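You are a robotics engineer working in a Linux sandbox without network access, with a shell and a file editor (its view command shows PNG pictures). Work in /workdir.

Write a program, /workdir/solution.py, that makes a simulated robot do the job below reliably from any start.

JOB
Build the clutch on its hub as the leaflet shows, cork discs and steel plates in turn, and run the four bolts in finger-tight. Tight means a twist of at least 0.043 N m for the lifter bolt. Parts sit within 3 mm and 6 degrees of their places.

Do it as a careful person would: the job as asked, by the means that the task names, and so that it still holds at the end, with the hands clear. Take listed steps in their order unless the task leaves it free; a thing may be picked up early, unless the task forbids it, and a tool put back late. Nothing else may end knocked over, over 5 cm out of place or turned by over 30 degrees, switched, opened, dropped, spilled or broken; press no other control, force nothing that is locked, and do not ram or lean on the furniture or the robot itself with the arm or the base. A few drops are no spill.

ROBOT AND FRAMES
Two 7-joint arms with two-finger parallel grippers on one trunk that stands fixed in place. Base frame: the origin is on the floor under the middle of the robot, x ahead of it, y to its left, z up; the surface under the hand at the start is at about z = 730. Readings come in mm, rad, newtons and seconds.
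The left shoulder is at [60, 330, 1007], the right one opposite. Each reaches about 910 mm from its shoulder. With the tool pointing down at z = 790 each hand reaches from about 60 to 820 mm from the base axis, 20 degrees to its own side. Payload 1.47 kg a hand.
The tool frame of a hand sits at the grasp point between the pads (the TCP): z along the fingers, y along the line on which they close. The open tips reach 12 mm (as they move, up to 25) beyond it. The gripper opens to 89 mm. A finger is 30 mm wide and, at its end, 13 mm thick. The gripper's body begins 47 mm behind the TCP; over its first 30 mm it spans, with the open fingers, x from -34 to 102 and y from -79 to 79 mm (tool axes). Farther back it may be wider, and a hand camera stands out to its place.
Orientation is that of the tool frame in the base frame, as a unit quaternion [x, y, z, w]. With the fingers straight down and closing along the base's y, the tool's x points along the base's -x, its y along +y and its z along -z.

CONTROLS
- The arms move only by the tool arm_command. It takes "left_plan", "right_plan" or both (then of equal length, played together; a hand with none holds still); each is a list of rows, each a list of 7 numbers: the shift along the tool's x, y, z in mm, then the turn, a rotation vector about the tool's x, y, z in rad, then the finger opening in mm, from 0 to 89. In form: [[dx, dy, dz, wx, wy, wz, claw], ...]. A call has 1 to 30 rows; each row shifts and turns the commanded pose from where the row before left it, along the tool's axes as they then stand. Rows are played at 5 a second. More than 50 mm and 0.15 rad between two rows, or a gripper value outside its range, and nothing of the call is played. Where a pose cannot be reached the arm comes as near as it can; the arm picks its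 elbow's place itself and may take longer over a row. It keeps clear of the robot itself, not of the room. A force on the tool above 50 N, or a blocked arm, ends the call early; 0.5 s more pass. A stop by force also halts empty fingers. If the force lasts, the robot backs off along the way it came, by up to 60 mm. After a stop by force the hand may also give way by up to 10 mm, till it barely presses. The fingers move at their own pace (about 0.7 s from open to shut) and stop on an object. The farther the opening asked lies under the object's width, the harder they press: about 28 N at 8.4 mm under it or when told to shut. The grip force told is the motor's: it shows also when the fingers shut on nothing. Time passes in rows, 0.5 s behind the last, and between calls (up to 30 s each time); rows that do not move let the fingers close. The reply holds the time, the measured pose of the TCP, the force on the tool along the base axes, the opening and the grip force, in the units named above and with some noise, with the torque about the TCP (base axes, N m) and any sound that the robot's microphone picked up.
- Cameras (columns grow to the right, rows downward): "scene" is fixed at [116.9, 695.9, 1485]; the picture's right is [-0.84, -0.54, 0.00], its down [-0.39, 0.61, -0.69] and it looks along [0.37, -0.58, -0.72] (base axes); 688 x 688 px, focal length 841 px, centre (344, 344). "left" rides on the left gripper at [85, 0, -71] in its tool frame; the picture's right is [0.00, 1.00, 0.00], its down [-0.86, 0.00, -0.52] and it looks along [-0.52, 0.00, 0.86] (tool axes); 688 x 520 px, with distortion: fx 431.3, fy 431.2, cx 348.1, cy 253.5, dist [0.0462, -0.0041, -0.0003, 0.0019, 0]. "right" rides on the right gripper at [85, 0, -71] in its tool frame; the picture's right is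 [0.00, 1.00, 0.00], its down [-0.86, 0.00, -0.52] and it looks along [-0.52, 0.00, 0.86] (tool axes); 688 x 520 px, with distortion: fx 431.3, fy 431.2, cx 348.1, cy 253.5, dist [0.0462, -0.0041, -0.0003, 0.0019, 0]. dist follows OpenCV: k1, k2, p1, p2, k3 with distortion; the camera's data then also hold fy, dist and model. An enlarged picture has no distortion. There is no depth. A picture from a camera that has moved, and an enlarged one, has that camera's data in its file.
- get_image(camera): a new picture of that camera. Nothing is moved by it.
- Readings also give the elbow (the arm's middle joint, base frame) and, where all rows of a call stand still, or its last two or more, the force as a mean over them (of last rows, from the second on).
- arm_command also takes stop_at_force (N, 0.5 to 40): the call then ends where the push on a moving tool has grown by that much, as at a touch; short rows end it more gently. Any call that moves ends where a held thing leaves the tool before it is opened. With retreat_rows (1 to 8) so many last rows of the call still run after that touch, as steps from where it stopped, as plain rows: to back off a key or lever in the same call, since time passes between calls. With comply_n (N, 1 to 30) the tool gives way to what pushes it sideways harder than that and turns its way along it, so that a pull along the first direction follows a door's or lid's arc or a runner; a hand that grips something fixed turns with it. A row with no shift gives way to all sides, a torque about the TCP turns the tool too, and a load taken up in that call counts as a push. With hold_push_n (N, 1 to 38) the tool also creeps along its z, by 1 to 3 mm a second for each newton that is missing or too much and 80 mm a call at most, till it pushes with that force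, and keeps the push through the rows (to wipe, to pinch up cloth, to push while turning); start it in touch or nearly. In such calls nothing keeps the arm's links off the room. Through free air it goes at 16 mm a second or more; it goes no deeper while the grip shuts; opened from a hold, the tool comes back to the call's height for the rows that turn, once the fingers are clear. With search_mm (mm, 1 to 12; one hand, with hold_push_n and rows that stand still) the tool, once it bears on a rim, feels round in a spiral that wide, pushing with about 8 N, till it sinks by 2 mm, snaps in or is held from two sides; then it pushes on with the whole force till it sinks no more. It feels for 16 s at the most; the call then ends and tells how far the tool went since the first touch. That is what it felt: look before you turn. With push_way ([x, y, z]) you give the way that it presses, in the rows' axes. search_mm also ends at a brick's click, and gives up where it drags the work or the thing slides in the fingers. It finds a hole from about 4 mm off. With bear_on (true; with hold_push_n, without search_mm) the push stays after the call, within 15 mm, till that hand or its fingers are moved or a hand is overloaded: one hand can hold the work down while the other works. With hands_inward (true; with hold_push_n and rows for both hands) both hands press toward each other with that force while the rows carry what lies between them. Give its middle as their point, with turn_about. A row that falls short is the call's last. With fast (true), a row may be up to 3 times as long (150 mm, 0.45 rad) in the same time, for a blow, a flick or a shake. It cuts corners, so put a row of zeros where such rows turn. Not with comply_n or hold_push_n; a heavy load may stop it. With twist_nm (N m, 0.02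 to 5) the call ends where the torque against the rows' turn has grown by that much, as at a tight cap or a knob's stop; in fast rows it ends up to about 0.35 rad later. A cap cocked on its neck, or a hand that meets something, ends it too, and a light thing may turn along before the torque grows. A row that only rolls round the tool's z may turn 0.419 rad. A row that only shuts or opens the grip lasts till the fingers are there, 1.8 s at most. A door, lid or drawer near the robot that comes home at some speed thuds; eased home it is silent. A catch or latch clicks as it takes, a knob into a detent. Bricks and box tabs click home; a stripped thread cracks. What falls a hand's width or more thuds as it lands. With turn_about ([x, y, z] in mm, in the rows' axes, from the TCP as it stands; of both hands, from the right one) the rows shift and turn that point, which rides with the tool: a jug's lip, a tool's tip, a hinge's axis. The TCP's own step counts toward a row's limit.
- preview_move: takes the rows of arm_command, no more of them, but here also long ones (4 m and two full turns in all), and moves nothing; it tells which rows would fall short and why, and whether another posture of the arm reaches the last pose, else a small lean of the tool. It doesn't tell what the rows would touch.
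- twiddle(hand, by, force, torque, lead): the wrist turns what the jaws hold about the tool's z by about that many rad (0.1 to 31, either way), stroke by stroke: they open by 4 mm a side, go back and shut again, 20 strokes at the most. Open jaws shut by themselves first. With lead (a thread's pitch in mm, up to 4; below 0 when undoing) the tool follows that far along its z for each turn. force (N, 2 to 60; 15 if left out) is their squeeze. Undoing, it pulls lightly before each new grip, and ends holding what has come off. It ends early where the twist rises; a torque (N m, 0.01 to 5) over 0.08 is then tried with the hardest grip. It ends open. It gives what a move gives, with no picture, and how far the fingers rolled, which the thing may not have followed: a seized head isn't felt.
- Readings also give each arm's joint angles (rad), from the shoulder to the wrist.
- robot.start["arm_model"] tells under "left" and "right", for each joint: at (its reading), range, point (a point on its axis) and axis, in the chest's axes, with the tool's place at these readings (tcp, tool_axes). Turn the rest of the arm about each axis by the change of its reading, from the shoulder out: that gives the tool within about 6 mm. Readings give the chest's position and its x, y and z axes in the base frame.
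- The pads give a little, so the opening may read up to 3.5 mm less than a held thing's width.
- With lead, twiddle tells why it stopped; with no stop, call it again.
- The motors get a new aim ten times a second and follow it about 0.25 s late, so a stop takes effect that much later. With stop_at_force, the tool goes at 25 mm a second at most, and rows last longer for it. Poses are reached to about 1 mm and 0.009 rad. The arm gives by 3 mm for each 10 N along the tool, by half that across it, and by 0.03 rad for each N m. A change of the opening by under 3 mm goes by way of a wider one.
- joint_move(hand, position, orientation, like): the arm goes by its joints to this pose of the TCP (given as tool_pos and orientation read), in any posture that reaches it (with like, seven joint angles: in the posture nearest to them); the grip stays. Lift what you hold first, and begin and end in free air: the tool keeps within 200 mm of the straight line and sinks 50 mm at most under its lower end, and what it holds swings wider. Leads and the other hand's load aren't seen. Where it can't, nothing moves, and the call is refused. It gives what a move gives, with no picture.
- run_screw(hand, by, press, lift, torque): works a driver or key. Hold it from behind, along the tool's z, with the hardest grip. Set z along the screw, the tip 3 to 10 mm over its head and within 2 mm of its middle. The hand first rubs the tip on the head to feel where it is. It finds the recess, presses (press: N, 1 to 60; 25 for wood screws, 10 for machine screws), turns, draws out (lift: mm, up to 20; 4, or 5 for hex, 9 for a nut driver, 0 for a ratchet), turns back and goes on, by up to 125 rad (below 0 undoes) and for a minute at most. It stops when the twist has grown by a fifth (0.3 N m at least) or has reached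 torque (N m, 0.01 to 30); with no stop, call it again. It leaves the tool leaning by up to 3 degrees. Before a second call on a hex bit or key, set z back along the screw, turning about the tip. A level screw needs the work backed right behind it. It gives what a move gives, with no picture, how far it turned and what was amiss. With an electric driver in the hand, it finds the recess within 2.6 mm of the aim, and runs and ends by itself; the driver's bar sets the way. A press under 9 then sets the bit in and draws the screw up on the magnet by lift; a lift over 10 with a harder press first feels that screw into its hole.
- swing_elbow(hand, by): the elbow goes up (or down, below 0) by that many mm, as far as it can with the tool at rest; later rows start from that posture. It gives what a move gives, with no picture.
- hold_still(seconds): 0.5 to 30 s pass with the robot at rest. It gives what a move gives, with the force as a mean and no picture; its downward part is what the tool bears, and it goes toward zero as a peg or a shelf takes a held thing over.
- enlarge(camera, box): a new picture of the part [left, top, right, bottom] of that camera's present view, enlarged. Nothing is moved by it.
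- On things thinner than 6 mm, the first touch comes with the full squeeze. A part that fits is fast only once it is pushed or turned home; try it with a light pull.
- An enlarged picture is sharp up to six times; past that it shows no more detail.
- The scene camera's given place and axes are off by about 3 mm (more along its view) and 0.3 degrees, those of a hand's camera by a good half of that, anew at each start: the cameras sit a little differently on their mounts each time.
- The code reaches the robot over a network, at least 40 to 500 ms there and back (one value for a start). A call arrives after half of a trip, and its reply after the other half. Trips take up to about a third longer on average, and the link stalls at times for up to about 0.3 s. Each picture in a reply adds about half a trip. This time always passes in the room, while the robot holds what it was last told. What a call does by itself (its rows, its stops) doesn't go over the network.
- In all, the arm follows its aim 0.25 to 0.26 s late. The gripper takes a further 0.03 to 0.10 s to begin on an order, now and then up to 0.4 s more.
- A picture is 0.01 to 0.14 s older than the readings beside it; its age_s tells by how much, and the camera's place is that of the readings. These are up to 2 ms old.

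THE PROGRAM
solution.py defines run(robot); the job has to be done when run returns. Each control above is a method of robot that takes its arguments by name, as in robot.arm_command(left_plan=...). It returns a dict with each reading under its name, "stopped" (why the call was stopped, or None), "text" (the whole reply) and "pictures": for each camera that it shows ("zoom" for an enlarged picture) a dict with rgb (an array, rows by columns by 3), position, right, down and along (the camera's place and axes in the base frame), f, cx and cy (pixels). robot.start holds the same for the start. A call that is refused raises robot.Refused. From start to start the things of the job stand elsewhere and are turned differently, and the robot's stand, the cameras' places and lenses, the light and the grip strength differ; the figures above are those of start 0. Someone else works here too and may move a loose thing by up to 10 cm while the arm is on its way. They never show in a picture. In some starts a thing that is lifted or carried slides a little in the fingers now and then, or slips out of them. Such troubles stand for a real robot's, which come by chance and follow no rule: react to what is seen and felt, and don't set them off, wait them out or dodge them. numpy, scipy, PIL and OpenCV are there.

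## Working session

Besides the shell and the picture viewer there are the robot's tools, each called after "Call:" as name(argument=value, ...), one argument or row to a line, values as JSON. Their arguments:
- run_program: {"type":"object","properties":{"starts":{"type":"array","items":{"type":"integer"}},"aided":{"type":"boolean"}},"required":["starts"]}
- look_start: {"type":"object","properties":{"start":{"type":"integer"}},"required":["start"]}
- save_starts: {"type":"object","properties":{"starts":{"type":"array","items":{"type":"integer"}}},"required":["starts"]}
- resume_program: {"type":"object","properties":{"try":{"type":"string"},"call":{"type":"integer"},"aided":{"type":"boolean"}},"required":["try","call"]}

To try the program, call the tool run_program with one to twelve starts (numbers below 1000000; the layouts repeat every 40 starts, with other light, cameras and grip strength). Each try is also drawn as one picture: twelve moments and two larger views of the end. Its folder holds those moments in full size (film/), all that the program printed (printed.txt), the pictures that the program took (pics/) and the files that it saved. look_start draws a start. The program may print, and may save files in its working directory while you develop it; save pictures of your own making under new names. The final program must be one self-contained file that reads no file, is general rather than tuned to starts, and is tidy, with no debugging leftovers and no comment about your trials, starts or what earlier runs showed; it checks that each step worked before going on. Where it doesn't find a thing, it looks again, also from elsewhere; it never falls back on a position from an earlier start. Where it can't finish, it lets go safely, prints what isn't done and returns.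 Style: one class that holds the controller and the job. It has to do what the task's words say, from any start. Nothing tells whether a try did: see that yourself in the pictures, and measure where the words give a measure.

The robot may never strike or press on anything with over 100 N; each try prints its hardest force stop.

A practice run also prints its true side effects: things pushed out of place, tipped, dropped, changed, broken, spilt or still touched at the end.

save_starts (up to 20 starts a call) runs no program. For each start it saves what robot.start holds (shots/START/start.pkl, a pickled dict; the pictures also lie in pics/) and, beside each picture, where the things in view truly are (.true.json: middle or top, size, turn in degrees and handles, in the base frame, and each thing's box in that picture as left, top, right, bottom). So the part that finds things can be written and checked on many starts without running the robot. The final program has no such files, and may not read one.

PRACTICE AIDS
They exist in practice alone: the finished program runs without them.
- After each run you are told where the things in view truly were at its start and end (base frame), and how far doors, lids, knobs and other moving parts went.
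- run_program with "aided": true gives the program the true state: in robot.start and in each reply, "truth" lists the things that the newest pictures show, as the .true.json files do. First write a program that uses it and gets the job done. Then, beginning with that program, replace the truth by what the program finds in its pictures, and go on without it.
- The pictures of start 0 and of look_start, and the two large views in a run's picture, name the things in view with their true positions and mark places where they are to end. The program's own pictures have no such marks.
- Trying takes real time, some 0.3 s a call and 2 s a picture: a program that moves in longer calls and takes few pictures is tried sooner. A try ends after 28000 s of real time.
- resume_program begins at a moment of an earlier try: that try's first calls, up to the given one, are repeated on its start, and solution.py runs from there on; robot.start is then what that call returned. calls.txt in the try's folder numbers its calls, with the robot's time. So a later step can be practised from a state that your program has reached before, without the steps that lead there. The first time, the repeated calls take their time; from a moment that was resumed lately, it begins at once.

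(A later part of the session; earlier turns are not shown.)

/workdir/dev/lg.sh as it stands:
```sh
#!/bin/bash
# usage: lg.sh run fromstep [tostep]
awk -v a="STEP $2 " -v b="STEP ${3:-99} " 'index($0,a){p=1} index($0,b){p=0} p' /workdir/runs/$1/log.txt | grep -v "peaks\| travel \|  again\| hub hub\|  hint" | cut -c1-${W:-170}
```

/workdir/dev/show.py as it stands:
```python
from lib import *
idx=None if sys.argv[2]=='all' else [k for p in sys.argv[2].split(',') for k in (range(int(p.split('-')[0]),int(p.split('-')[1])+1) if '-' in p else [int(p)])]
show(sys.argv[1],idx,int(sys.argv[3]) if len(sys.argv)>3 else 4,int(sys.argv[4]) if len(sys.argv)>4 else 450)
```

Call:
run_program(
  starts=[65,68,70,111,72,73,74,78,79,170,187,189],
)

```text
start 65: the program ran to its end; ended at 2009 s after 1162 calls; force stops 1, the hardest at 50 N; side effects: none; picture: runs/065_start65/film.png
truly, at the start (base frame, mm): cork clutch disc middle [518.0, 257.0, 743.0], turned 176.0 degrees; steel clutch plate middle [437.0, -502.0, 738.0], turned 153.0 degrees; cork clutch disc middle [481.0, 107.0, 740.0], turned -123.0 degrees; steel clutch plate middle [452.0, -510.0, 742.0], turned 91.0 degrees; cork clutch disc middle [662.0, 48.0, 744.0], turned -84.0 degrees; steel clutch plate middle [515.0, -437.0, 744.0], turned -5.0 degrees; cork clutch disc middle [455.0, -157.0, 739.0], turned 160.0 degrees; gold pressure plate middle [752.0, -209.0, 750.0], turned 8.0 degrees; blue coil spring middle [494.0, -25.0, 741.0], turned 51.0 degrees; blue coil spring middle [561.0, -37.0, 738.0], turned 179.0 degrees; blue coil spring middle [622.0, -96.0, 741.0], turned 18.0 degrees; blue coil spring middle [605.0, -149.0, 741.0], turned -153.0 degrees; star plate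 middle [644.0, -318.0, 739.0], turned 3.0 degrees; lifter bolt middle [588.0, -212.0, 741.0], turned -167.0 degrees; lifter bolt middle [787.0, 21.0, 741.0], turned -79.0 degrees; lifter bolt middle [744.0, -50.0, 746.0], turned -150.0 degrees
truly, at the end (base frame, mm): cork clutch disc middle [531.0, -125.0, 780.0], turned 90.0 degrees; steel clutch plate middle [531.0, -125.0, 778.0], turned -150.0 degrees; cork clutch disc middle [529.0, -124.0, 775.0], turned -90.0 degrees; steel clutch plate middle [531.0, -125.0, 773.0], turned 89.0 degrees; cork clutch disc middle [530.0, -126.0, 771.0], turned -90.0 degrees; steel clutch plate middle [530.0, -124.0, 769.0], turned 30.0 degrees; cork clutch disc middle [530.0, -125.0, 766.0], turned 180.0 degrees; gold pressure plate middle [530.0, -125.0, 788.0], turned 90.0 degrees; blue coil spring middle [516.0, -109.0, 795.0], turned 67.0 degrees; blue coil spring middle [545.0, -139.0, 795.0], turned -125.0 degrees; blue coil spring middle [516.0, -140.0, 795.0], turned -61.0 degrees; blue coil spring middle [545.0, -111.0, 795.0], turned 150.0 degrees; star plate middle [530.0, -125.0, 810.0], turned 0.0 degrees; lifter bolt middle [545.0, -110.0, 810.0], turned -150.0 degrees; lifter bolt middle [849.0, 10.0, 736.0], turned -20.0 degrees; lifter bolt middle [515.0, -140.0, 809.0], turned 12.0 degrees
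Not done: these parts are not fitted: bolt, bolt.

start 68: the program ran to its end; ended at 2157 s after 928 calls; force stops 0; side effects: none; picture: runs/065_start68/film.png
truly, at the start (base frame, mm): cork clutch disc middle [548.0, 321.0, 744.0], turned 38.0 degrees; steel clutch plate middle [705.0, -227.0, 744.0], turned -10.0 degrees; cork clutch disc middle [504.0, 164.0, 744.0], turned -11.0 degrees; steel clutch plate middle [528.0, -309.0, 744.0], turned 27.0 degrees; cork clutch disc middle [664.0, 374.0, 740.0], turned -47.0 degrees; steel clutch plate middle [731.0, 47.0, 744.0], turned -93.0 degrees; cork clutch disc middle [668.0, 115.0, 742.0], turned 18.0 degrees; gold pressure plate middle [746.0, -408.0, 747.0], turned 64.0 degrees; blue coil spring middle [427.0, 64.0, 741.0], turned 88.0 degrees; blue coil spring middle [482.0, 61.0, 741.0], turned -45.0 degrees; blue coil spring middle [615.0, -44.0, 738.0], turned -91.0 degrees; blue coil spring middle [434.0, -139.0, 741.0], turned -39.0 degrees; star plate middle [579.0, -328.0, 748.0], turned 130.0 degrees; lifter bolt middle [781.0, 141.0, 741.0], turned 128.0 degrees; lifter bolt middle [487.0, -23.0, 749.0], turned 55.0 degrees; lifter bolt middle [743.0, -89.0, 746.0], turned -63.0 degrees
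truly, at the end (base frame, mm): cork clutch disc middle [529.0, -25.0, 780.0], turned 30.0 degrees; steel clutch plate middle [530.0, -24.0, 773.0], turned -1.0 degrees; cork clutch disc middle [529.0, -25.0, 766.0], turned 0.0 degrees; steel clutch plate middle [531.0, -25.0, 778.0], turned 30.0 degrees; cork clutch disc middle [530.0, -24.0, 775.0], turned -121.0 degrees; steel clutch plate middle [530.0, -25.0, 769.0], turned -89.0 degrees; cork clutch disc middle [529.0, -25.0, 771.0], turned 0.0 degrees; gold pressure plate middle [530.0, -25.0, 788.0], turned 90.0 degrees; blue coil spring middle [515.0, -40.0, 795.0], turned 93.0 degrees; blue coil spring middle [544.0, -11.0, 795.0], turned -48.0 degrees; blue coil spring middle [544.0, -40.0, 795.0], turned 76.0 degrees; blue coil spring middle [515.0, -10.0, 795.0], turned -38.0 degrees; star plate middle [531.0, -25.0, 810.0], turned -90.0 degrees; lifter bolt middle [515.0, -10.0, 809.0], turned -45.0 degrees; lifter bolt middle [545.0, -40.0, 809.0], turned -87.0 degrees; lifter bolt middle [515.0, -40.0, 809.0], turned 72.0 degrees
The clutch is built and its four bolts are finger-tight.

start 70: the program ran to its end; ended at 1727 s after 907 calls; force stops 0; side effects: none; picture: runs/065_start70/film.png
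truly, at the start (base frame, mm): cork clutch disc middle [402.0, 310.0, 744.0], turned -36.0 degrees; steel clutch plate middle [301.0, -53.0, 739.0], turned 174.0 degrees; cork clutch disc middle [368.0, 171.0, 744.0], turned -76.0 degrees; steel clutch plate middle [359.0, -325.0, 743.0], turned -144.0 degrees; cork clutch disc middle [506.0, 237.0, 744.0], turned -4.0 degrees; steel clutch plate middle [502.0, -305.0, 741.0], turned 98.0 degrees; cork clutch disc middle [515.0, 113.0, 745.0], turned 124.0 degrees; gold pressure plate middle [324.0, -126.0, 748.0], turned 25.0 degrees; blue coil spring middle [649.0, 322.0, 741.0], turned 107.0 degrees; blue coil spring middle [642.0, 95.0, 741.0], turned -16.0 degrees; blue coil spring middle [628.0, 32.0, 741.0], turned -9.0 degrees; blue coil spring middle [681.0, -312.0, 741.0], turned 63.0 degrees; star plate middle [358.0, -397.0, 748.0], turned 37.0 degrees; lifter bolt middle [287.0, 71.0, 741.0], turned 156.0 degrees; lifter bolt middle [459.0, -82.0, 741.0], turned 11.0 degrees; lifter bolt middle [472.0, -115.0, 741.0], turned 50.0 degrees
truly, at the end (base frame, mm): cork clutch disc middle [380.0, -24.0, 775.0], turned -120.0 degrees; steel clutch plate middle [380.0, -25.0, 773.0], turned -178.0 degrees; cork clutch disc middle [380.0, -24.0, 780.0], turned -60.0 degrees; steel clutch plate middle [380.0, -24.0, 778.0], turned -150.0 degrees; cork clutch disc middle [380.0, -25.0, 771.0], turned 0.0 degrees; steel clutch plate middle [380.0, -25.0, 769.0], turned 90.0 degrees; cork clutch disc middle [381.0, -25.0, 766.0], turned 150.0 degrees; gold pressure plate middle [380.0, -25.0, 788.0], turned 91.0 degrees; blue coil spring middle [365.0, -11.0, 795.0], turned 61.0 degrees; blue coil spring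 middle [365.0, -40.0, 795.0], turned -46.0 degrees; blue coil spring middle [394.0, -10.0, 795.0], turned -27.0 degrees; blue coil spring middle [395.0, -40.0, 795.0], turned 94.0 degrees; star plate middle [379.0, -26.0, 810.0], turned 90.0 degrees; lifter bolt middle [365.0, -10.0, 809.0], turned -63.0 degrees; lifter bolt middle [395.0, -10.0, 809.0], turned 150.0 degrees; lifter bolt middle [365.0, -40.0, 809.0], turned -156.0 degrees
The clutch is built and its four bolts are finger-tight.

start 111: the program ran to its end; ended at 1734 s after 792 calls; force stops 0; side effects: none; picture: runs/065_start111/film.png
truly, at the start (base frame, mm): cork clutch disc middle [392.0, 260.0, 742.0], turned -46.0 degrees; steel clutch plate middle [621.0, -358.0, 738.0], turned -8.0 degrees; cork clutch disc middle [376.0, 100.0, 741.0], turned -110.0 degrees; steel clutch plate middle [535.0, -501.0, 744.0], turned -47.0 degrees; cork clutch disc middle [609.0, 291.0, 739.0], turned 93.0 degrees; steel clutch plate middle [623.0, -467.0, 740.0], turned 153.0 degrees; cork clutch disc middle [622.0, 79.0, 742.0], turned 176.0 degrees; gold pressure plate middle [445.0, -297.0, 749.0], turned -43.0 degrees; blue coil spring middle [393.0, -192.0, 749.0], turned 148.0 degrees; blue coil spring middle [471.0, -93.0, 749.0], turned 69.0 degrees; blue coil spring middle [503.0, -34.0, 741.0], turned -167.0 degrees; blue coil spring middle [399.0, -98.0, 749.0], turned -82.0 degrees; star plate middle [378.0, -431.0, 746.0], turned -97.0 degrees; lifter bolt middle [510.0, -188.0, 741.0], turned -113.0 degrees; lifter bolt middle [681.0, -165.0, 741.0], turned -99.0 degrees; lifter bolt middle [542.0, -30.0, 746.0], turned -65.0 degrees
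truly, at the end (base frame, mm): cork clutch disc middle [430.0, -125.0, 771.0], turned -150.0 degrees; steel clutch plate middle [430.0, -125.0, 773.0], turned 60.0 degrees; cork clutch disc middle [430.0, -126.0, 766.0], turned -150.0 degrees; steel clutch plate middle [430.0, -125.0, 778.0], turned -150.0 degrees; cork clutch disc middle [430.0, -125.0, 775.0], turned 0.0 degrees; steel clutch plate middle [429.0, -125.0, 769.0], turned 180.0 degrees; cork clutch disc middle [430.0, -125.0, 780.0], turned 150.0 degrees; gold pressure plate middle [431.0, -124.0, 788.0], turned 0.0 degrees; blue coil spring middle [446.0, -110.0, 795.0], turned -139.0 degrees; blue coil spring middle [415.0, -109.0, 795.0], turned 138.0 degrees; blue coil spring middle [415.0, -139.0, 795.0], turned -143.0 degrees; blue coil spring middle [445.0, -139.0, 795.0], turned -151.0 degrees; star plate middle [431.0, -125.0, 810.0], turned -180.0 degrees; lifter bolt middle [445.0, -110.0, 810.0], turned -39.0 degrees; lifter bolt middle [445.0, -140.0, 809.0], turned 80.0 degrees; lifter bolt middle [415.0, -110.0, 809.0], turned -163.0 degrees
The clutch is built and its four bolts are finger-tight.

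start 72: the program ran to its end; ended at 1739 s after 920 calls; force stops 0; side effects: none; picture: runs/065_start72/film.png
truly, at the start (base frame, mm): cork clutch disc middle [528.0, 332.0, 735.0], turned -151.0 degrees; steel clutch plate middle [437.0, -480.0, 745.0], turned 102.0 degrees; cork clutch disc middle [449.0, -86.0, 739.0], turned 37.0 degrees; steel clutch plate middle [432.0, -416.0, 744.0], turned -53.0 degrees; cork clutch disc middle [652.0, 229.0, 744.0], turned -117.0 degrees; steel clutch plate middle [634.0, 30.0, 741.0], turned -95.0 degrees; cork clutch disc middle [488.0, 88.0, 743.0], turned 164.0 degrees; gold pressure plate middle [601.0, -369.0, 749.0], turned -39.0 degrees; blue coil spring middle [657.0, -179.0, 747.0], turned 83.0 degrees; blue coil spring middle [759.0, -11.0, 747.0], turned -36.0 degrees; blue coil spring middle [504.0, -217.0, 741.0], turned 55.0 degrees; star plate middle [767.0, -267.0, 734.0], turned -31.0 degrees; lifter bolt middle [587.0, -73.0, 749.0], turned -140.0 degrees; lifter bolt middle [420.0, -189.0, 736.0], turned -103.0 degrees; lifter bolt middle [623.0, -234.0, 741.0], turned -135.0 degrees; lifter bolt middle [777.0, 129.0, 741.0], turned 46.0 degrees
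truly, at the end (base frame, mm): cork clutch disc middle [530.0, -125.0, 780.0], turned 120.0 degrees; steel clutch plate middle [529.0, -124.0, 769.0], turned 121.0 degrees; cork clutch disc middle [529.0, -124.0, 766.0], turned 61.0 degrees; cork clutch disc middle [530.0, -125.0, 775.0], turned 179.0 degrees; steel clutch plate middle [530.0, -125.0, 773.0], turned -151.0 degrees; cork clutch disc middle [530.0, -124.0, 771.0], turned 149.0 degrees; gold pressure plate middle [530.0, -125.0, 788.0], turned 0.0 degrees; blue coil spring middle [515.0, -139.0, 795.0], turned 86.0 degrees; blue coil spring middle [515.0, -110.0, 795.0], turned -6.0 degrees; blue coil spring middle [546.0, -140.0, 795.0], turned 143.0 degrees; blue coil spring middle [546.0, -110.0, 795.0], turned 39.0 degrees; star plate middle [531.0, -125.0, 810.0], turned -90.0 degrees; lifter bolt middle [545.0, -110.0, 809.0], turned -2.0 degrees; lifter bolt middle [545.0, -140.0, 809.0], turned 145.0 degrees; lifter bolt middle [515.0, -140.0, 809.0], turned 22.0 degrees; lifter bolt middle [515.0, -110.0, 809.0], turned 159.0 degrees
The clutch is built and its four bolts are finger-tight.

start 73: the program ran to its end; ended at 1777 s after 653 calls; force stops 0; side effects: none; picture: runs/065_start73/film.png
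truly, at the start (base frame, mm): cork clutch disc middle [362.0, 288.0, 739.0], turned 26.0 degrees; steel clutch plate middle [481.0, -364.0, 741.0], turned 28.0 degrees; cork clutch disc middle [292.0, 187.0, 741.0], turned 53.0 degrees; steel clutch plate middle [262.0, -344.0, 742.0], turned 114.0 degrees; cork clutch disc middle [487.0, 291.0, 739.0], turned 14.0 degrees; steel clutch plate middle [405.0, -307.0, 744.0], turned 92.0 degrees; cork clutch disc middle [527.0, 99.0, 741.0], turned 91.0 degrees; gold pressure plate middle [470.0, -526.0, 746.0], turned -107.0 degrees; blue coil spring middle [235.0, -39.0, 741.0], turned 147.0 degrees; blue coil spring middle [409.0, -150.0, 738.0], turned 90.0 degrees; star plate middle [414.0, -334.0, 747.0], turned 111.0 degrees; lifter bolt middle [358.0, -221.0, 741.0], turned 0.0 degrees; lifter bolt middle [323.0, -64.0, 749.0], turned 164.0 degrees; lifter bolt middle [592.0, -150.0, 741.0], turned 10.0 degrees; lifter bolt middle [378.0, -26.0, 741.0], turned -41.0 degrees; ribbed drain board middle [390.0, 143.0, 736.0], turned -90.0 degrees
truly, at the end (base frame, mm): cork clutch disc middle [331.0, -125.0, 780.0], turned 0.0 degrees; steel clutch plate middle [330.0, -125.0, 773.0], turned -180.0 degrees; cork clutch disc middle [330.0, -124.0, 771.0], turned 91.0 degrees; cork clutch disc middle [330.0, -125.0, 775.0], turned 0.0 degrees; steel clutch plate middle [330.0, -125.0, 778.0], turned 120.0 degrees; cork clutch disc middle [329.0, -125.0, 766.0], turned 60.0 degrees; gold pressure plate middle [330.0, -125.0, 788.0], turned 0.0 degrees; blue coil spring middle [344.0, -110.0, 795.0], turned 114.0 degrees; blue coil spring middle [315.0, -140.0, 795.0], turned 78.0 degrees; blue coil spring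 middle [314.0, -110.0, 795.0], turned 65.0 degrees; star plate middle [409.0, -331.0, 739.0], turned 103.0 degrees; lifter bolt middle [358.0, -221.0, 741.0], turned 0.0 degrees; lifter bolt middle [323.0, -64.0, 749.0], turned 164.0 degrees; lifter bolt middle [592.0, -150.0, 741.0], turned 10.0 degrees; lifter bolt middle [378.0, -26.0, 741.0], turned -41.0 degrees
Not done: these parts are not fitted: spring, star plate, bolt, bolt, bolt, bolt.

start 74: the program ran to its end; ended at 1139 s after 639 calls; force stops 0; side effects: none; picture: runs/065_start74/film.png
truly, at the start (base frame, mm): cork clutch disc middle [401.0, 401.0, 739.0], turned -2.0 degrees; steel clutch plate middle [433.0, -179.0, 744.0], turned 10.0 degrees; cork clutch disc middle [383.0, 43.0, 737.0], turned -106.0 degrees; steel clutch plate middle [630.0, -208.0, 743.0], turned -74.0 degrees; cork clutch disc middle [390.0, 287.0, 739.0], turned 25.0 degrees; steel clutch plate middle [428.0, -401.0, 740.0], turned -161.0 degrees; cork clutch disc middle [590.0, 233.0, 744.0], turned -125.0 degrees; gold pressure plate middle [431.0, -238.0, 750.0], turned 55.0 degrees; blue coil spring middle [496.0, 97.0, 741.0], turned -44.0 degrees; blue coil spring middle [660.0, -73.0, 747.0], turned -20.0 degrees; blue coil spring middle [401.0, -57.0, 749.0], turned 154.0 degrees; star plate middle [646.0, -356.0, 743.0], turned -159.0 degrees; lifter bolt middle [676.0, -23.0, 746.0], turned -31.0 degrees; lifter bolt middle [580.0, 108.0, 736.0], turned -164.0 degrees; lifter bolt middle [705.0, 81.0, 737.0], turned -64.0 degrees; lifter bolt middle [345.0, -64.0, 741.0], turned 161.0 degrees
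truly, at the end (base frame, mm): cork clutch disc middle [430.0, -26.0, 778.0], turned -59.0 degrees; steel clutch plate middle [430.0, -26.0, 781.0], turned 1.0 degrees; cork clutch disc middle [430.0, -25.0, 766.0], turned -117.0 degrees; steel clutch plate middle [430.0, -25.0, 769.0], turned -87.0 degrees; cork clutch disc middle [430.0, -26.0, 775.0], turned 31.0 degrees; cork clutch disc middle [430.0, -26.0, 771.0], turned -149.0 degrees; gold pressure plate middle [598.0, -170.0, 747.0], turned 74.0 degrees; blue coil spring middle [496.0, 97.0, 741.0], turned -44.0 degrees; blue coil spring middle [660.0, -73.0, 747.0], turned -20.0 degrees; star plate middle [646.0, -357.0, 743.0], turned -159.0 degrees; lifter bolt middle [676.0, -23.0, 746.0], turned -31.0 degrees; lifter bolt middle [580.0, 108.0, 736.0], turned -164.0 degrees; lifter bolt middle [705.0, 81.0, 737.0], turned -64.0 degrees; lifter bolt middle [345.0, -64.0, 741.0], turned 161.0 degrees
Not done: these parts are not fitted: steel plate, cork disc, pressure plate, spring, spring, spring, spring, star plate, bolt, bolt, bolt, bolt.

start 78: the program ran to its end; ended at 1978 s after 860 calls; force stops 0; side effects: none; picture: runs/065_start78/film.png
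truly, at the start (base frame, mm): cork clutch disc middle [299.0, 403.0, 735.0], turned 17.0 degrees; steel clutch plate middle [491.0, -355.0, 741.0], turned 172.0 degrees; cork clutch disc middle [318.0, 148.0, 744.0], turned -99.0 degrees; steel clutch plate middle [464.0, -215.0, 744.0], turned -109.0 degrees; cork clutch disc middle [444.0, 355.0, 744.0], turned -28.0 degrees; steel clutch plate middle [474.0, -159.0, 745.0], turned -76.0 degrees; cork clutch disc middle [462.0, 176.0, 744.0], turned -46.0 degrees; gold pressure plate middle [293.0, -286.0, 749.0], turned -64.0 degrees; blue coil spring middle [574.0, -205.0, 741.0], turned -58.0 degrees; blue coil spring middle [421.0, 33.0, 741.0], turned 29.0 degrees; blue coil spring middle [575.0, 156.0, 741.0], turned -95.0 degrees; blue coil spring middle [282.0, -121.0, 741.0], turned -166.0 degrees; star plate middle [524.0, 241.0, 739.0], turned -12.0 degrees; lifter bolt middle [393.0, -51.0, 741.0], turned -118.0 degrees; lifter bolt middle [286.0, -38.0, 749.0], turned -55.0 degrees; lifter bolt middle [538.0, 66.0, 746.0], turned -174.0 degrees
truly, at the end (base frame, mm): cork clutch disc middle [330.0, -26.0, 780.0], turned -89.0 degrees; steel clutch plate middle [330.0, -24.0, 778.0], turned 179.0 degrees; cork clutch disc middle [330.0, -24.0, 766.0], turned -119.0 degrees; steel clutch plate middle [331.0, -25.0, 773.0], turned -120.0 degrees; cork clutch disc middle [329.0, -25.0, 775.0], turned -120.0 degrees; steel clutch plate middle [330.0, -24.0, 769.0], turned -29.0 degrees; cork clutch disc middle [331.0, -25.0, 771.0], turned -60.0 degrees; gold pressure plate middle [331.0, -25.0, 788.0], turned -89.0 degrees; blue coil spring middle [316.0, -10.0, 795.0], turned -63.0 degrees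; blue coil spring middle [345.0, -9.0, 795.0], turned 38.0 degrees; blue coil spring middle [345.0, -40.0, 795.0], turned -125.0 degrees; blue coil spring middle [315.0, -40.0, 795.0], turned -178.0 degrees; star plate middle [330.0, -25.0, 810.0], turned -89.0 degrees; lifter bolt middle [315.0, -10.0, 810.0], turned -128.0 degrees; lifter bolt middle [289.0, -61.0, 744.0], turned -80.0 degrees; lifter bolt middle [315.0, -40.0, 809.0], turned -75.0 degrees
Not done: these parts are not fitted: bolt.

start 79: the program ran to its end; ended at 2394 s after 1101 calls; force stops 0; side effects: none; picture: runs/065_start79/film.png
truly, at the start (base frame, mm): cork clutch disc middle [424.0, 307.0, 744.0], turned 49.0 degrees; steel clutch plate middle [365.0, -462.0, 744.0], turned -173.0 degrees; cork clutch disc middle [452.0, 139.0, 744.0], turned -75.0 degrees; steel clutch plate middle [352.0, -463.0, 741.0], turned 0.0 degrees; cork clutch disc middle [521.0, 357.0, 739.0], turned 49.0 degrees; steel clutch plate middle [318.0, -235.0, 738.0], turned -131.0 degrees; cork clutch disc middle [536.0, 52.0, 745.0], turned 73.0 degrees; gold pressure plate middle [454.0, -289.0, 749.0], turned 54.0 degrees; blue coil spring middle [331.0, 27.0, 741.0], turned 58.0 degrees; blue coil spring middle [276.0, 69.0, 741.0], turned 4.0 degrees; blue coil spring middle [381.0, -117.0, 749.0], turned 163.0 degrees; blue coil spring middle [280.0, -24.0, 741.0], turned -37.0 degrees; star plate middle [598.0, 197.0, 739.0], turned 3.0 degrees; lifter bolt middle [389.0, 7.0, 736.0], turned 128.0 degrees; lifter bolt middle [432.0, -161.0, 741.0], turned 25.0 degrees; lifter bolt middle [659.0, -133.0, 741.0], turned 15.0 degrees
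truly, at the end (base frame, mm): cork clutch disc middle [380.0, -75.0, 775.0], turned -31.0 degrees; steel clutch plate middle [380.0, -75.0, 773.0], turned 119.0 degrees; cork clutch disc middle [379.0, -75.0, 771.0], turned -60.0 degrees; steel clutch plate middle [381.0, -75.0, 778.0], turned 29.0 degrees; cork clutch disc middle [380.0, -74.0, 780.0], turned -29.0 degrees; steel clutch plate middle [381.0, -75.0, 769.0], turned -150.0 degrees; cork clutch disc middle [380.0, -75.0, 766.0], turned 90.0 degrees; gold pressure plate middle [380.0, -76.0, 788.0], turned 90.0 degrees; blue coil spring middle [365.0, -91.0, 795.0], turned 84.0 degrees; blue coil spring middle [365.0, -61.0, 795.0], turned -31.0 degrees; blue coil spring middle [395.0, -91.0, 795.0], turned 43.0 degrees; blue coil spring middle [394.0, -60.0, 795.0], turned -5.0 degrees; star plate middle [381.0, -75.0, 810.0], turned -91.0 degrees; lifter bolt middle [365.0, -90.0, 809.0], turned 44.0 degrees; lifter bolt middle [365.0, -60.0, 809.0], turned -47.0 degrees; lifter bolt middle [395.0, -60.0, 809.0], turned 143.0 degrees
The clutch is built and its four bolts are finger-tight.

start 170: the program ran to its end; ended at 1676 s after 911 calls; force stops 0; side effects: none; picture: runs/065_start170/film.png
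truly, at the start (base frame, mm): cork clutch disc middle [412.0, 331.0, 739.0], turned 160.0 degrees; steel clutch plate middle [303.0, -203.0, 743.0], turned 164.0 degrees; cork clutch disc middle [328.0, 69.0, 741.0], turned -18.0 degrees; steel clutch plate middle [343.0, -241.0, 740.0], turned 128.0 degrees; cork clutch disc middle [531.0, 346.0, 735.0], turned 150.0 degrees; steel clutch plate middle [331.0, -184.0, 742.0], turned -137.0 degrees; cork clutch disc middle [485.0, 187.0, 744.0], turned 1.0 degrees; gold pressure plate middle [409.0, -450.0, 749.0], turned 99.0 degrees; blue coil spring middle [635.0, 141.0, 741.0], turned 162.0 degrees; blue coil spring middle [335.0, -86.0, 749.0], turned -85.0 degrees; blue coil spring middle [393.0, -37.0, 749.0], turned -19.0 degrees; blue coil spring middle [654.0, -438.0, 741.0], turned -73.0 degrees; star plate middle [284.0, -270.0, 741.0], turned 75.0 degrees; lifter bolt middle [566.0, -100.0, 746.0], turned 79.0 degrees; lifter bolt middle [451.0, -171.0, 741.0], turned 76.0 degrees; lifter bolt middle [477.0, 13.0, 741.0], turned -144.0 degrees
truly, at the end (base frame, mm): cork clutch disc middle [380.0, -75.0, 771.0], turned 60.0 degrees; steel clutch plate middle [381.0, -75.0, 769.0], turned 150.0 degrees; cork clutch disc middle [381.0, -75.0, 766.0], turned 30.0 degrees; steel clutch plate middle [380.0, -75.0, 778.0], turned 89.0 degrees; cork clutch disc middle [380.0, -74.0, 775.0], turned 60.0 degrees; steel clutch plate middle [380.0, -75.0, 773.0], turned -120.0 degrees; cork clutch disc middle [379.0, -74.0, 780.0], turned 0.0 degrees; gold pressure plate middle [381.0, -75.0, 788.0], turned -180.0 degrees; blue coil spring middle [395.0, -61.0, 795.0], turned 146.0 degrees; blue coil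 spring middle [366.0, -60.0, 795.0], turned -64.0 degrees; blue coil spring middle [395.0, -90.0, 795.0], turned -136.0 degrees; blue coil spring middle [365.0, -91.0, 795.0], turned -21.0 degrees; star plate middle [381.0, -75.0, 810.0], turned 90.0 degrees; lifter bolt middle [395.0, -90.0, 809.0], turned -112.0 degrees; lifter bolt middle [365.0, -90.0, 809.0], turned -119.0 degrees; lifter bolt middle [365.0, -60.0, 809.0], turned -12.0 degrees
The clutch is built and its four bolts are finger-tight.

start 187: the program ran to its end; ended at 421 s after 374 calls; force stops 0; side effects: none; picture: runs/065_start187/film.png
truly, at the start (base frame, mm): cork clutch disc middle [515.0, 310.0, 739.0], turned -62.0 degrees; steel clutch plate middle [509.0, -308.0, 741.0], turned -56.0 degrees; cork clutch disc middle [590.0, 152.0, 744.0], turned -3.0 degrees; steel clutch plate middle [515.0, -318.0, 739.0], turned -61.0 degrees; cork clutch disc middle [677.0, 236.0, 744.0], turned 85.0 degrees; steel clutch plate middle [520.0, -318.0, 741.0], turned -154.0 degrees; cork clutch disc middle [728.0, 359.0, 735.0], turned 46.0 degrees; gold pressure plate middle [776.0, -336.0, 748.0], turned 152.0 degrees; blue coil spring middle [705.0, -8.0, 747.0], turned -133.0 degrees; blue coil spring middle [584.0, -132.0, 749.0], turned 140.0 degrees; blue coil spring middle [845.0, 38.0, 741.0], turned 31.0 degrees; star plate middle [520.0, 45.0, 738.0], turned -113.0 degrees; lifter bolt middle [650.0, -43.0, 741.0], turned -79.0 degrees; lifter bolt middle [474.0, -96.0, 741.0], turned 37.0 degrees; lifter bolt middle [844.0, -58.0, 741.0], turned -21.0 degrees; lifter bolt middle [472.0, -175.0, 741.0], turned 110.0 degrees
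truly, at the end (base frame, mm): cork clutch disc middle [580.0, -74.0, 777.0], turned 0.0 degrees; steel clutch plate middle [580.0, -74.0, 769.0], turned -31.0 degrees; cork clutch disc middle [580.0, -74.0, 766.0], turned -1.0 degrees; steel clutch plate middle [580.0, -74.0, 773.0], turned -30.0 degrees; cork clutch disc middle [580.0, -75.0, 771.0], turned 59.0 degrees; steel clutch plate middle [580.0, -74.0, 775.0], turned -120.0 degrees; cork clutch disc middle [728.0, 359.0, 735.0], turned 46.0 degrees; gold pressure plate middle [777.0, -336.0, 747.0], turned 152.0 degrees; blue coil spring middle [705.0, -8.0, 747.0], turned -133.0 degrees; blue coil spring middle [584.0, -132.0, 749.0], turned 140.0 degrees; blue coil spring middle [621.0, -104.0, 749.0], turned 63.0 degrees; blue coil spring middle [845.0, 38.0, 741.0], turned 31.0 degrees; star plate middle [520.0, 45.0, 738.0], turned -113.0 degrees; lifter bolt middle [650.0, -43.0, 741.0], turned -79.0 degrees; lifter bolt middle [474.0, -96.0, 741.0], turned 37.0 degrees; lifter bolt middle [844.0, -58.0, 741.0], turned -21.0 degrees
Not done: these parts are not fitted: steel plate, cork disc, pressure plate, spring, spring, spring, spring, star plate, bolt, bolt, bolt, bolt.

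start 189: the program ran to its end; ended at 1884 s after 966 calls; force stops 0; side effects: none; picture: runs/065_start189/film.png
truly, at the start (base frame, mm): cork clutch disc middle [273.0, 380.0, 740.0], turned 91.0 degrees; steel clutch plate middle [288.0, -390.0, 741.0], turned -40.0 degrees; cork clutch disc middle [380.0, 214.0, 743.0], turned 175.0 degrees; steel clutch plate middle [338.0, -180.0, 742.0], turned 97.0 degrees; cork clutch disc middle [391.0, 411.0, 735.0], turned -7.0 degrees; steel clutch plate middle [275.0, -421.0, 740.0], turned 2.0 degrees; cork clutch disc middle [523.0, 307.0, 741.0], turned 151.0 degrees; gold pressure plate middle [319.0, -291.0, 749.0], turned 177.0 degrees; blue coil spring middle [335.0, 63.0, 741.0], turned -114.0 degrees; blue coil spring middle [519.0, 25.0, 747.0], turned -128.0 degrees; blue coil spring middle [574.0, -221.0, 741.0], turned 173.0 degrees; blue coil spring middle [544.0, 69.0, 747.0], turned 148.0 degrees; star plate middle [410.0, 118.0, 742.0], turned 155.0 degrees; lifter bolt middle [563.0, -177.0, 741.0], turned -39.0 degrees; lifter bolt middle [235.0, -80.0, 741.0], turned 87.0 degrees; lifter bolt middle [237.0, 25.0, 741.0], turned -68.0 degrees
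truly, at the end (base frame, mm): cork clutch disc middle [330.0, -25.0, 775.0], turned -30.0 degrees; cork clutch disc middle [330.0, -25.0, 766.0], turned 91.0 degrees; cork clutch disc middle [330.0, -25.0, 780.0], turned -90.0 degrees; steel clutch plate middle [331.0, -25.0, 769.0], turned -90.0 degrees; cork clutch disc middle [329.0, -25.0, 771.0], turned 150.0 degrees; gold pressure plate middle [330.0, -25.0, 788.0], turned 179.0 degrees; blue coil spring middle [346.0, -11.0, 795.0], turned -81.0 degrees; blue coil spring middle [315.0, -41.0, 795.0], turned -123.0 degrees; blue coil spring middle [345.0, -40.0, 795.0], turned 90.0 degrees; blue coil spring middle [315.0, -10.0, 795.0], turned 99.0 degrees; star plate middle [330.0, -26.0, 810.0], turned 180.0 degrees; lifter bolt middle [315.0, -10.0, 809.0], turned 131.0 degrees; lifter bolt middle [315.0, -40.0, 809.0], turned -100.0 degrees; lifter bolt middle [345.0, -10.0, 809.0], turned 137.0 degrees; lifter bolt middle [345.0, -40.0, 809.0], turned 76.0 degrees
The clutch is built and its four bolts are finger-tight.
```

```bash
cd /workdir; W=200 dev/lg.sh 065_start187 3 | grep -v "carry\|inspect\|REFUSED\|  miss\|turns" | head -70
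```

```text
[221/126] STEP 3 steel 247.5 cpu 75 wall 634 {'joint_move': 52.6, 'arm_command': 72.4, 'enlarge': 175.0}
[225/128] grip right steel cost 0.1 room 26.6 final at [ 558.92 -341.54  744.36] tilt 7 below 4.0 width 13.8 clash -1.2 z [ 0.13  0.01 -0.99]
[230/130]   close in [-0.4   0.13  2.02] depth 1.9 of 4.0 aside 0.1 push 1.0
[233/131]   close in [-0.85  0.81 -2.59] depth 6.5 of 4.0 aside 1.4 push -0.1
[236/132]   close in [-0.39  0.5   0.51] depth 3.5 of 4.0 aside 0.5 push 1.2
[237/132]   shut 13.9 19.2 [-0.3, 0.1, -0.5]
[239/133]   load sc 0.69 slid [ 0.6  -0.48  0.05  0.2  -0.48  0.08] opening 13.9 19.4
[242/134]   load sc 0.69 slid [-0.02 -0.07  0.06 -0.04 -0.03  0.26] opening 13.9 19.6
[247/135] RESULT steel [580.24 -75.   785.57] tilt 12.8 yaw 30.6 sc 0.73 [ 0.25 -0.4  45.85] for [ 0.    0.   32.46] hub 0.68
[247/135] MISFIT [ 0.47 13.39 12.8   0.55]
[255/136] RESULT steel [580.4  -74.75 773.28] tilt 0.3 yaw 30.0 sc 0.78 [ 0.08  0.57 34.25] for [ 0.    0.   32.46] hub 0.71
[255/136] STEP 4 cork 294.9 cpu 84 wall 718 {'joint_move': 59.2, 'arm_command': 104.1, 'enlarge': 189.0}
[259/138] grip left cork cost 0.2 room 28.2 final at [555.96 330.61 745.45] tilt 8 below 4.5 width 19.7 clash -1.4 z [ 0.14 -0.04 -0.99]
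[264/140]   close in [ 0.94 -0.82 -0.54] depth 5.2 of 4.5 aside 0.4 push 0.8
[265/140]   shut 19.9 22.6 [0.1, 1.0, -0.1]
[267/141]   load sc 0.72 slid [ 0.99  0.83  0.16 -0.52  0.41 -1.43] opening 19.9 22.4
[270/142]   load sc 0.68 slid [ 0.    0.02 -0.1   0.08  0.01  0.43] opening 19.9 22.0
[272/143]   load sc 0.69 slid [ 0.07 -0.09 -0.21  0.14 -0.03  0.16] opening 19.9 22.0
[277/144] RESULT cork [580.07 -74.96 775.4 ] tilt 0.9 yaw 59.6 sc 0.74 [ 0.07  0.63 36.5 ] for [ 0.    0.   34.68] hub 0.73
[277/144] STEP 5 steel 324.9 cpu 90 wall 767 {'joint_move': 63.3, 'arm_command': 119.4, 'enlarge': 199.6}
```

```bash
cd /workdir; W=200 dev/lg.sh 065_start74 3 | grep -v "carry\|inspect\|REFUSED\|  miss\|turns" | head -90
```

```text
[205/122] STEP 3 steel 362.3 cpu 98 wall 727 {'joint_move': 58.8, 'arm_command': 66.9, 'enlarge': 199.3}
[209/124] grip right steel cost 4.0 room 13.8 final at [ 467.02 -421.28  743.72] tilt 6 below 6.0 width 11.0 clash -0.6 z [-0.13 -0.46 -0.88]
[214/126]   close in [-0.38  0.69  0.89] depth 5.1 of 6.0 aside 0.6 push -1.0
[215/126]   shut 10.9 19.9 [-0.5, 0.1, -0.1]
[217/127]   load sc 0.76 slid [-0.41  0.43 -1.32 -2.37 -1.16  0.25] opening 10.9 20.3
[220/128]   load sc 0.81 slid [-0.01  0.19  0.12  0.37 -0.33  0.23] opening 10.9 20.0
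[225/129] RESULT steel [429.72 -25.6  771.52] tilt 0.1 yaw 89.9 sc 0.74 [ 0.19  0.08 32.72] for [ 0.    0.   32.46] hub 0.70
[225/129] STEP 4 cork 403.8 cpu 104 wall 780 {'joint_move': 65.0, 'arm_command': 83.6, 'enlarge': 209.9}
[231/133] grip left cork cost 1.3 room 27.2 final at [435.79 283.29 745.29] tilt 8 below 4.5 width 19.7 clash -1.3 z [ 0.13  0.04 -0.99]
[237/135]   close in [-0.55  0.18 -0.8 ] depth 5.2 of 4.5 aside 0.7 push 0.2
[238/135]   shut 19.6 18.2 [-0.2, 0.3, 1.0]
[240/136]   load sc 0.72 slid [ 0.02  0.81 -0.53 -0.28 -0.19  0.49] opening 19.6 18.5
[243/137]   load sc 0.71 slid [-0.03 -0.04 -0.   -0.07  0.25 -0.24] opening 19.6 15.6
[248/138] RESULT cork [430.17 -23.88 774.38] tilt 0.6 yaw -0.2 sc 0.69 [ 0.17  0.17 34.9 ] for [ 0.    0.   34.68] hub 0.75
[248/138] STEP 5 steel 449.4 cpu 111 wall 845 {'joint_move': 71.5, 'arm_command': 99.1, 'enlarge': 224.4}
[251/140] grip left steel cost 3.2 room 24.4 final at [435.71 428.   738.63] tilt 8 below 4.0 width 13.8 clash 0.6 z [ 0.1  -0.1  -0.99]
[261/144] grip left steel cost 1.8 room 25.4 final at [444.82 407.32 742.3 ] tilt 8 below 4.0 width 13.8 clash 0.2 z [ 0.09 -0.1  -0.99]
[273/148] grip left steel cost 4.2 room 18.4 final at [427.97 436.59 736.06] tilt 9 below 6.0 width 11.0 clash -0.2 z [-0.31  0.19 -0.93]
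[285/152] grip left steel cost 4.4 room 12.6 final at [427.78 437.67 736.86] tilt 9 below 6.0 width 11.0 clash -0.4 z [ 0.49 -0.39 -0.78]
[294/154] arm_command STOP stopped in row 9 (left hand): touch
[296/154] DRAGGED steel [418.43 426.95 736.34] tilt 8.3 yaw 10.0 sc 0.50 [ 0.58  0.81 -0.03]
[300/156] grip left steel cost 0.1 room 22.8 final at [460.36 449.66 736.73] tilt 9 below 4.0 width 13.8 clash -0.3 z [ 0.1  -0.12 -0.99]
[310/160] grip left steel cost 0.0 room 25.4 final at [433.56 375.94 744.14] tilt 8 below 4.0 width 13.8 clash -1.2 z [ 0.01 -0.14 -0.99]
[322/164] grip left steel cost 3.8 room 20.4 final at [378.86 422.28 737.03] tilt 8 below 6.0 width 11.0 clash -1.6 z [ 0.05  0.37 -0.93]
[328/166]   close in [-0.13  0.68  0.46] depth 5.4 of 6.0 aside 0.2 push -2.0
[329/166]   shut 11.1 19.2 [0.2, -0.9, 0.3]
[331/167]   load sc 0.52 slid [-0.84  0.05 -0.33  0.12 -0.65 -2.36] opening 11.1 18.9
[334/168]   load sc 0.59 slid [-0.79  0.45  0.12  0.09  0.27 -0.46] opening 11.1 19.6
[339/169] RESULT steel [430.35 -24.63 776.47] tilt 0.6 yaw -60.0 sc 0.68 [ 0.3   0.35 37.84] for [ 0.   0.  36.9] hub 0.71
[341/170] RESULT steel [430.31 -24.63 776.44] tilt 0.5 yaw -60.0 sc 0.67 [ 0.25  0.32 37.81] for [ 0.   0.  36.9] hub 0.71
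[354/180] grip right gold cost 0.7 room 5.6 final at [ 462.08 -212.49  753.17] tilt 1 below 4.0 width 23.7 clash -13.6 z [ 0.32 -0.36 -0.88]
[359/182]   close in [-0.34  0.15  0.3 ] depth 3.7 of 4.0 aside 0.2 push 0.1
[360/182]   shut 23.7 21.5 [-0.6, 0.3, -0.8]
[362/183]   load sc 0.74 slid [-0.04  0.36  0.17 -0.11  0.17  0.07] opening 23.7 21.6
[364/183] arm_command STOP stopped in row 8 (right hand): touch
[364/183] PARKED gold [ 598.   -171.78  741.56] tilt 0.0 yaw -15.3 sc 0.00 z [ 0.43 -0.24 -0.87] True
[372/187] grip right steel cost 0.0 room 26.8 final at [ 404.71 -146.96  742.66] tilt 2 below 4.0 width 13.8 clash -1.8 z [-0.    0.03 -1.  ]
[384/192] grip right steel cost 0.0 room 10.7 final at [ 448.06 -139.12  742.86] tilt 2 below 4.0 width 13.8 clash -1.8 z [-0.    0.04 -1.  ]
[393/196] grip right steel cost 0.0 room 5.0 final at [ 425.9  -137.72  743.22] tilt 3 below 4.0 width 13.8 clash -2.2 z [-0.    0.05 -1.  ]
[402/200] grip right steel cost 0.0 room 29.4 final at [ 467.28 -153.21  742.59] tilt 3 below 4.0 width 13.8 clash -1.3 z [-0.01  0.06 -1.  ]
[410/201] DRAGGED steel [ 457.88 -160.95  741.26] tilt 3.2 yaw 9.7 sc 0.92 [0.77 0.64 0.03]
[414/203] GONE steel [ 457.88 -160.95  741.26] tilt 3.2 yaw 9.7 sc 0.92
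[416/205] NEW steel [ 433.23 -180.2   740.1 ] tilt 11.8 yaw 9.5 sc 0.86
[421/209] grip right steel cost 0.0 room 27.8 final at [ 440.46 -221.36  750.69] tilt 12 below 4.0 width 13.8 clash -6.2 z [-0.   -0.21 -0.98]
[426/211]   close in [0.03 0.43 1.6 ] depth 2.3 of 4.0 aside 0.1 push 0.0
[429/212]   close in [0.21 1.16 1.  ] depth 2.8 of 4.0 aside 0.9 push 0.4
[432/213]   close in [ 0.64 -0.11 -0.49] depth 4.5 of 4.0 aside 0.1 push -0.3
[433/213]   shut 14.0 18.9 [0.3, 0.7, -0.6]
[435/214]   load sc 0.72 slid [-0.2   0.06 -0.44 -0.17  0.13 -0.03] opening 14.0 19.3
[438/215]   load sc 0.76 slid [ 0.14 -0.01 -0.16 -0.16  0.32  0.45] opening 14.0 19.6
[443/216] RESULT steel [429.59 -24.7  779.2 ] tilt 0.1 yaw -0.0 sc 0.73 [ 0.22  0.22 40.02] for [ 0.   0.  36.9] hub 0.70
[443/216] MISFIT [0.32 3.12 0.11 0.  ]
[446/216] arm_command STOP stopped in row 13 (right hand): touch
[451/217] RESULT steel [430.36 -25.82 778.33] tilt 0.2 yaw -0.0 sc 0.73 [ 0.47 -0.67 39.86] for [ 0.   0.  36.9] hub 0.70
[451/217] MISFIT [0.82 2.96 0.18 0.  ]
[454/217] arm_command STOP stopped in row 13 (right hand): touch
[459/218] RESULT steel [430.08 -26.58 779.24] tilt 0.3 yaw -0.1 sc 0.73 [-0.05 -0.69 40.14] for [ 0.   0.  36.9] hub 0.71
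[459/218] MISFIT [0.69 3.24 0.34 0.  ]
[462/218] arm_command STOP stopped in row 13 (right hand): touch
[467/219] RESULT steel [429.71 -25.93 778.83] tilt 0.2 yaw 0.1 sc 0.72 [-0.01 -0.51 39.88] for [ 0.   0.  36.9] hub 0.68
[467/219] MISFIT [ 0.51  2.98  0.1  -0.  ]
[470/219] arm_command STOP stopped in row 13 (right hand): touch
[475/220] RESULT steel [430.17 -26.11 779.13] tilt 0.4 yaw -0.0 sc 0.75 [-0.07 -0.4  39.84] for [ 0.   0.  36.9] hub 0.70
[475/220] MISFIT [0.41 2.94 0.42 0.  ]
[478/220] arm_command STOP stopped in row 13 (right hand): touch
[483/221] RESULT steel [431.01 -26.24 778.82] tilt 0.3 yaw -0.0 sc 0.75 [ 0.32 -0.23 39.87] for [ 0.   0.  36.9] hub 0.68
[483/221] MISFIT [0.39 2.97 0.41 0.  ]
[486/221] arm_command STOP stopped in row 13 (right hand): touch
[491/222] RESULT steel [430.99 -25.31 779.15] tilt 0.4 yaw -0.1 sc 0.73 [ 0.45 -1.07 39.61] for [ 0.   0.  36.9] hub 0.66
[491/222] MISFIT [ 1.16  2.71  0.35 -0.  ]
[502/231] NO GRIP steel [430.49 -25.42 778.81] tilt 1.4 yaw 0.0 sc 0.73 rel [ 0.64 -0.73 41.81]
[507/235] NO GRIP steel [430.42 -25.76 778.16] tilt 1.4 yaw 0.0 sc 0.73 rel [ 0.56 -1.08 41.16]
[512/239] NO GRIP steel [430.5  -24.88 779.09] tilt 1.6 yaw 0.0 sc 0.73 rel [ 0.65 -0.19 42.09]
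[517/243] NO GRIP steel [430.82 -26.09 779.05] tilt 1.8 yaw 0.7 sc 0.73 rel [ 0.98 -1.41 42.05]
[522/247] NO GRIP steel [430.5  -26.04 779.09] tilt 1.8 yaw 0.7 sc 0.73 rel [ 0.65 -1.35 42.09]
[527/251] NO GRIP steel [430.26 -25.99 779.09] tilt 1.6 yaw 0.7 sc 0.73 rel [ 0.41 -1.3  42.09]
[532/255] NO GRIP steel [430.62 -25.79 779.08] tilt 1.5 yaw 0.7 sc 0.73 rel [ 0.77 -1.11 42.08]
[537/259] NO GRIP steel [430.79 -25.73 779.01] tilt 1.5 yaw 0.7 sc 0.73 rel [ 0.94 -1.04 42.01]
[542/263] NO GRIP steel [430.27 -25.53 779.43] tilt 1.7 yaw 0.7 sc 0.73 rel [ 0.42 -0.84 42.43]
[547/267] NO GRIP steel [430.78 -25.65 779.06] tilt 1.5 yaw 0.7 sc 0.73 rel [ 0.93 -0.96 42.06]
[552/271] NO GRIP steel [430.14 -26.14 778.62] tilt 1.4 yaw 0.7 sc 0.73 rel [ 0.29 -1.45 41.62]
[556/274] NO GRIP steel [430.14 -26.14 778.62] tilt 1.4 yaw 0.7 sc 0.73 rel [ 0.29 -1.45 41.62]
[561/278] NO GRIP steel [430.64 -26.16 778.65] tilt 1.5 yaw 0.7 sc 0.73 rel [ 0.78 -1.47 41.65]
[566/282] NO GRIP steel [430.85 -26.16 778.68] tilt 1.5 yaw 0.7 sc 0.73 rel [ 0.99 -1.48 41.68]
[571/286] NO GRIP steel [430.84 -25.84 779.16] tilt 1.6 yaw 0.6 sc 0.73 rel [ 0.99 -1.15 42.16]
[576/290] NO GRIP steel [430.54 -26.19 778.93] tilt 1.6 yaw 0.6 sc 0.73 rel [ 0.69 -1.51 41.93]
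[581/294] NO GRIP steel [430.34 -26.34 778.8 ] tilt 1.3 yaw 0.6 sc 0.73 rel [ 0.48 -1.65 41.79]
[586/298] NO GRIP steel [431.04 -26.18 778.81] tilt 1.2 yaw 0.7 sc 0.73 rel [ 1.18 -1.49 41.81]
[591/302] NO GRIP steel [430.88 -26.21 779.05] tilt 1.2 yaw 0.7 sc 0.73 rel [ 1.02 -1.52 42.05]
[596/306] NO GRIP steel [430.77 -26.24 779.2 ] tilt 1.3 yaw 0.6 sc 0.73 rel [ 0.91 -1.55 42.2 ]
```

```bash
cd /workdir/dev; timeout 100 python3 show.py 065_start187 128,132,133,134,135,136 3 600; grep "LOOSE" ../runs/065_start187/log.txt | grep steel | cut -c1-200;  W=200 ./lg.sh 065_start187 1 3 | grep -v "carry\|inspect\|REFUSED\|  miss\|turns" | head -60
```

```text
[92/71] LOOSE [ 508.44 -306.85  740.13] steel [ 508.59 -306.84  739.14] tilt 8.6 yaw 3.7 sc 0.75
[92/71] LOOSE [ 519.51 -316.81  739.85] steel [ 519.66 -316.8   738.86] tilt 9.0 yaw -4.5 sc 0.72
[120/83] STEP 1 steel 123.7 cpu 52 wall 409 {'joint_move': 31.0, 'arm_command': 14.5, 'enlarge': 120.3}
[126/87] grip right steel cost 8.3 room -0.2 final at [ 488.97 -347.61  736.52] tilt 8 below 0.5 width 13.8 clash -1.3 z [ 0.15  0.01 -0.99]
[133/89]   close in [ 0.19 -0.47 -0.21] depth 0.7 of 0.5 aside 0.4 push 3.2
[134/89]   shut 6.0 0.1 [-2.0, -0.5, 7.4]
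[142/93] grip right steel cost 7.7 room -0.0 final at [ 526.8  -338.17  742.18] tilt 8 below 0.5 width 13.8 clash -1.3 z [ 0.15  0.01 -0.99]
[156/99] grip right steel cost 8.1 room 0.3 final at [ 505.2  -345.68  739.21] tilt 9 below 0.5 width 13.8 clash -1.5 z [ 0.15 -0.   -0.99]
[162/101]   close in [ 0.25  0.24 -0.1 ] depth 0.6 of 0.5 aside 0.2 push 3.2
[163/101]   shut 6.2 0.4 [-0.6, -1.5, 6.6]
[169/103] GONE steel [ 503.33 -301.15  738.82] tilt 8.5 yaw 2.4 sc 0.75
[172/106] NEW steel [ 491.71 -310.17  735.6 ] tilt 8.1 yaw -2.7 sc 0.81
[177/110] grip left steel cost 9.5 room 2.5 final at [ 534.17 -324.46  743.55] tilt 8 below 6.0 width 11.0 clash 0.3 z [-0.11 -0.67 -0.73]
[184/112]   close in [ 0.76  0.62 -1.24] depth 7.3 of 6.0 aside 0.4 push 0.1
[185/112]   shut 10.5 15.9 [1.8, -0.3, 1.5]
[187/113]   load sc 0.77 slid [-0.63  0.1   0.44  0.2  -0.24 -0.54] opening 10.5 16.5
[190/114]   load sc 0.78 slid [ 0.06  0.14  0.09  0.24 -0.35  0.31] opening 10.5 16.2
[192/115]   load sc 0.78 slid [ 0.02  0.01 -0.03  0.07 -0.04  0.04] opening 10.5 16.0
[194/116]   load sc 0.78 slid [ 0.01  0.01 -0.02  0.05  0.02  0.03] opening 10.5 16.4
[199/117] RESULT steel [579.56 -74.32 768.64] tilt 0.6 yaw 0.1 sc 0.77 [-0.63  0.51 27.9 ] for [ 0.    0.   28.02] hub 0.72
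[199/117] STEP 2 cork 213.0 cpu 68 wall 576 {'joint_move': 47.6, 'arm_command': 59.4, 'enlarge': 163.4}
[204/121] grip left cork cost 0.0 room 37.1 final at [697.82 192.99 747.01] tilt 0 below 4.5 width 19.7 clash -6.6 z [ 0. -0. -1.]
[210/123]   close in [-0.62 -0.27 -0.33] depth 4.8 of 4.5 aside 0.0 push -0.8
[211/123]   shut 19.8 24.5 [0.1, 0.4, 0.4]
[213/124]   load sc 0.70 slid [-0.24  0.07  0.23  0.57  0.21 -0.2 ] opening 19.8 24.8
[216/125]   load sc 0.69 slid [-0.03 -0.02 -0.01 -0.05 -0.05 -0.04] opening 19.8 24.6
[221/126] RESULT cork [580.24 -74.47 771.18] tilt 1.2 yaw -30.2 sc 0.66 [-0.55 -0.46 30.82] for [ 0.    0.   30.24] hub 0.62
```

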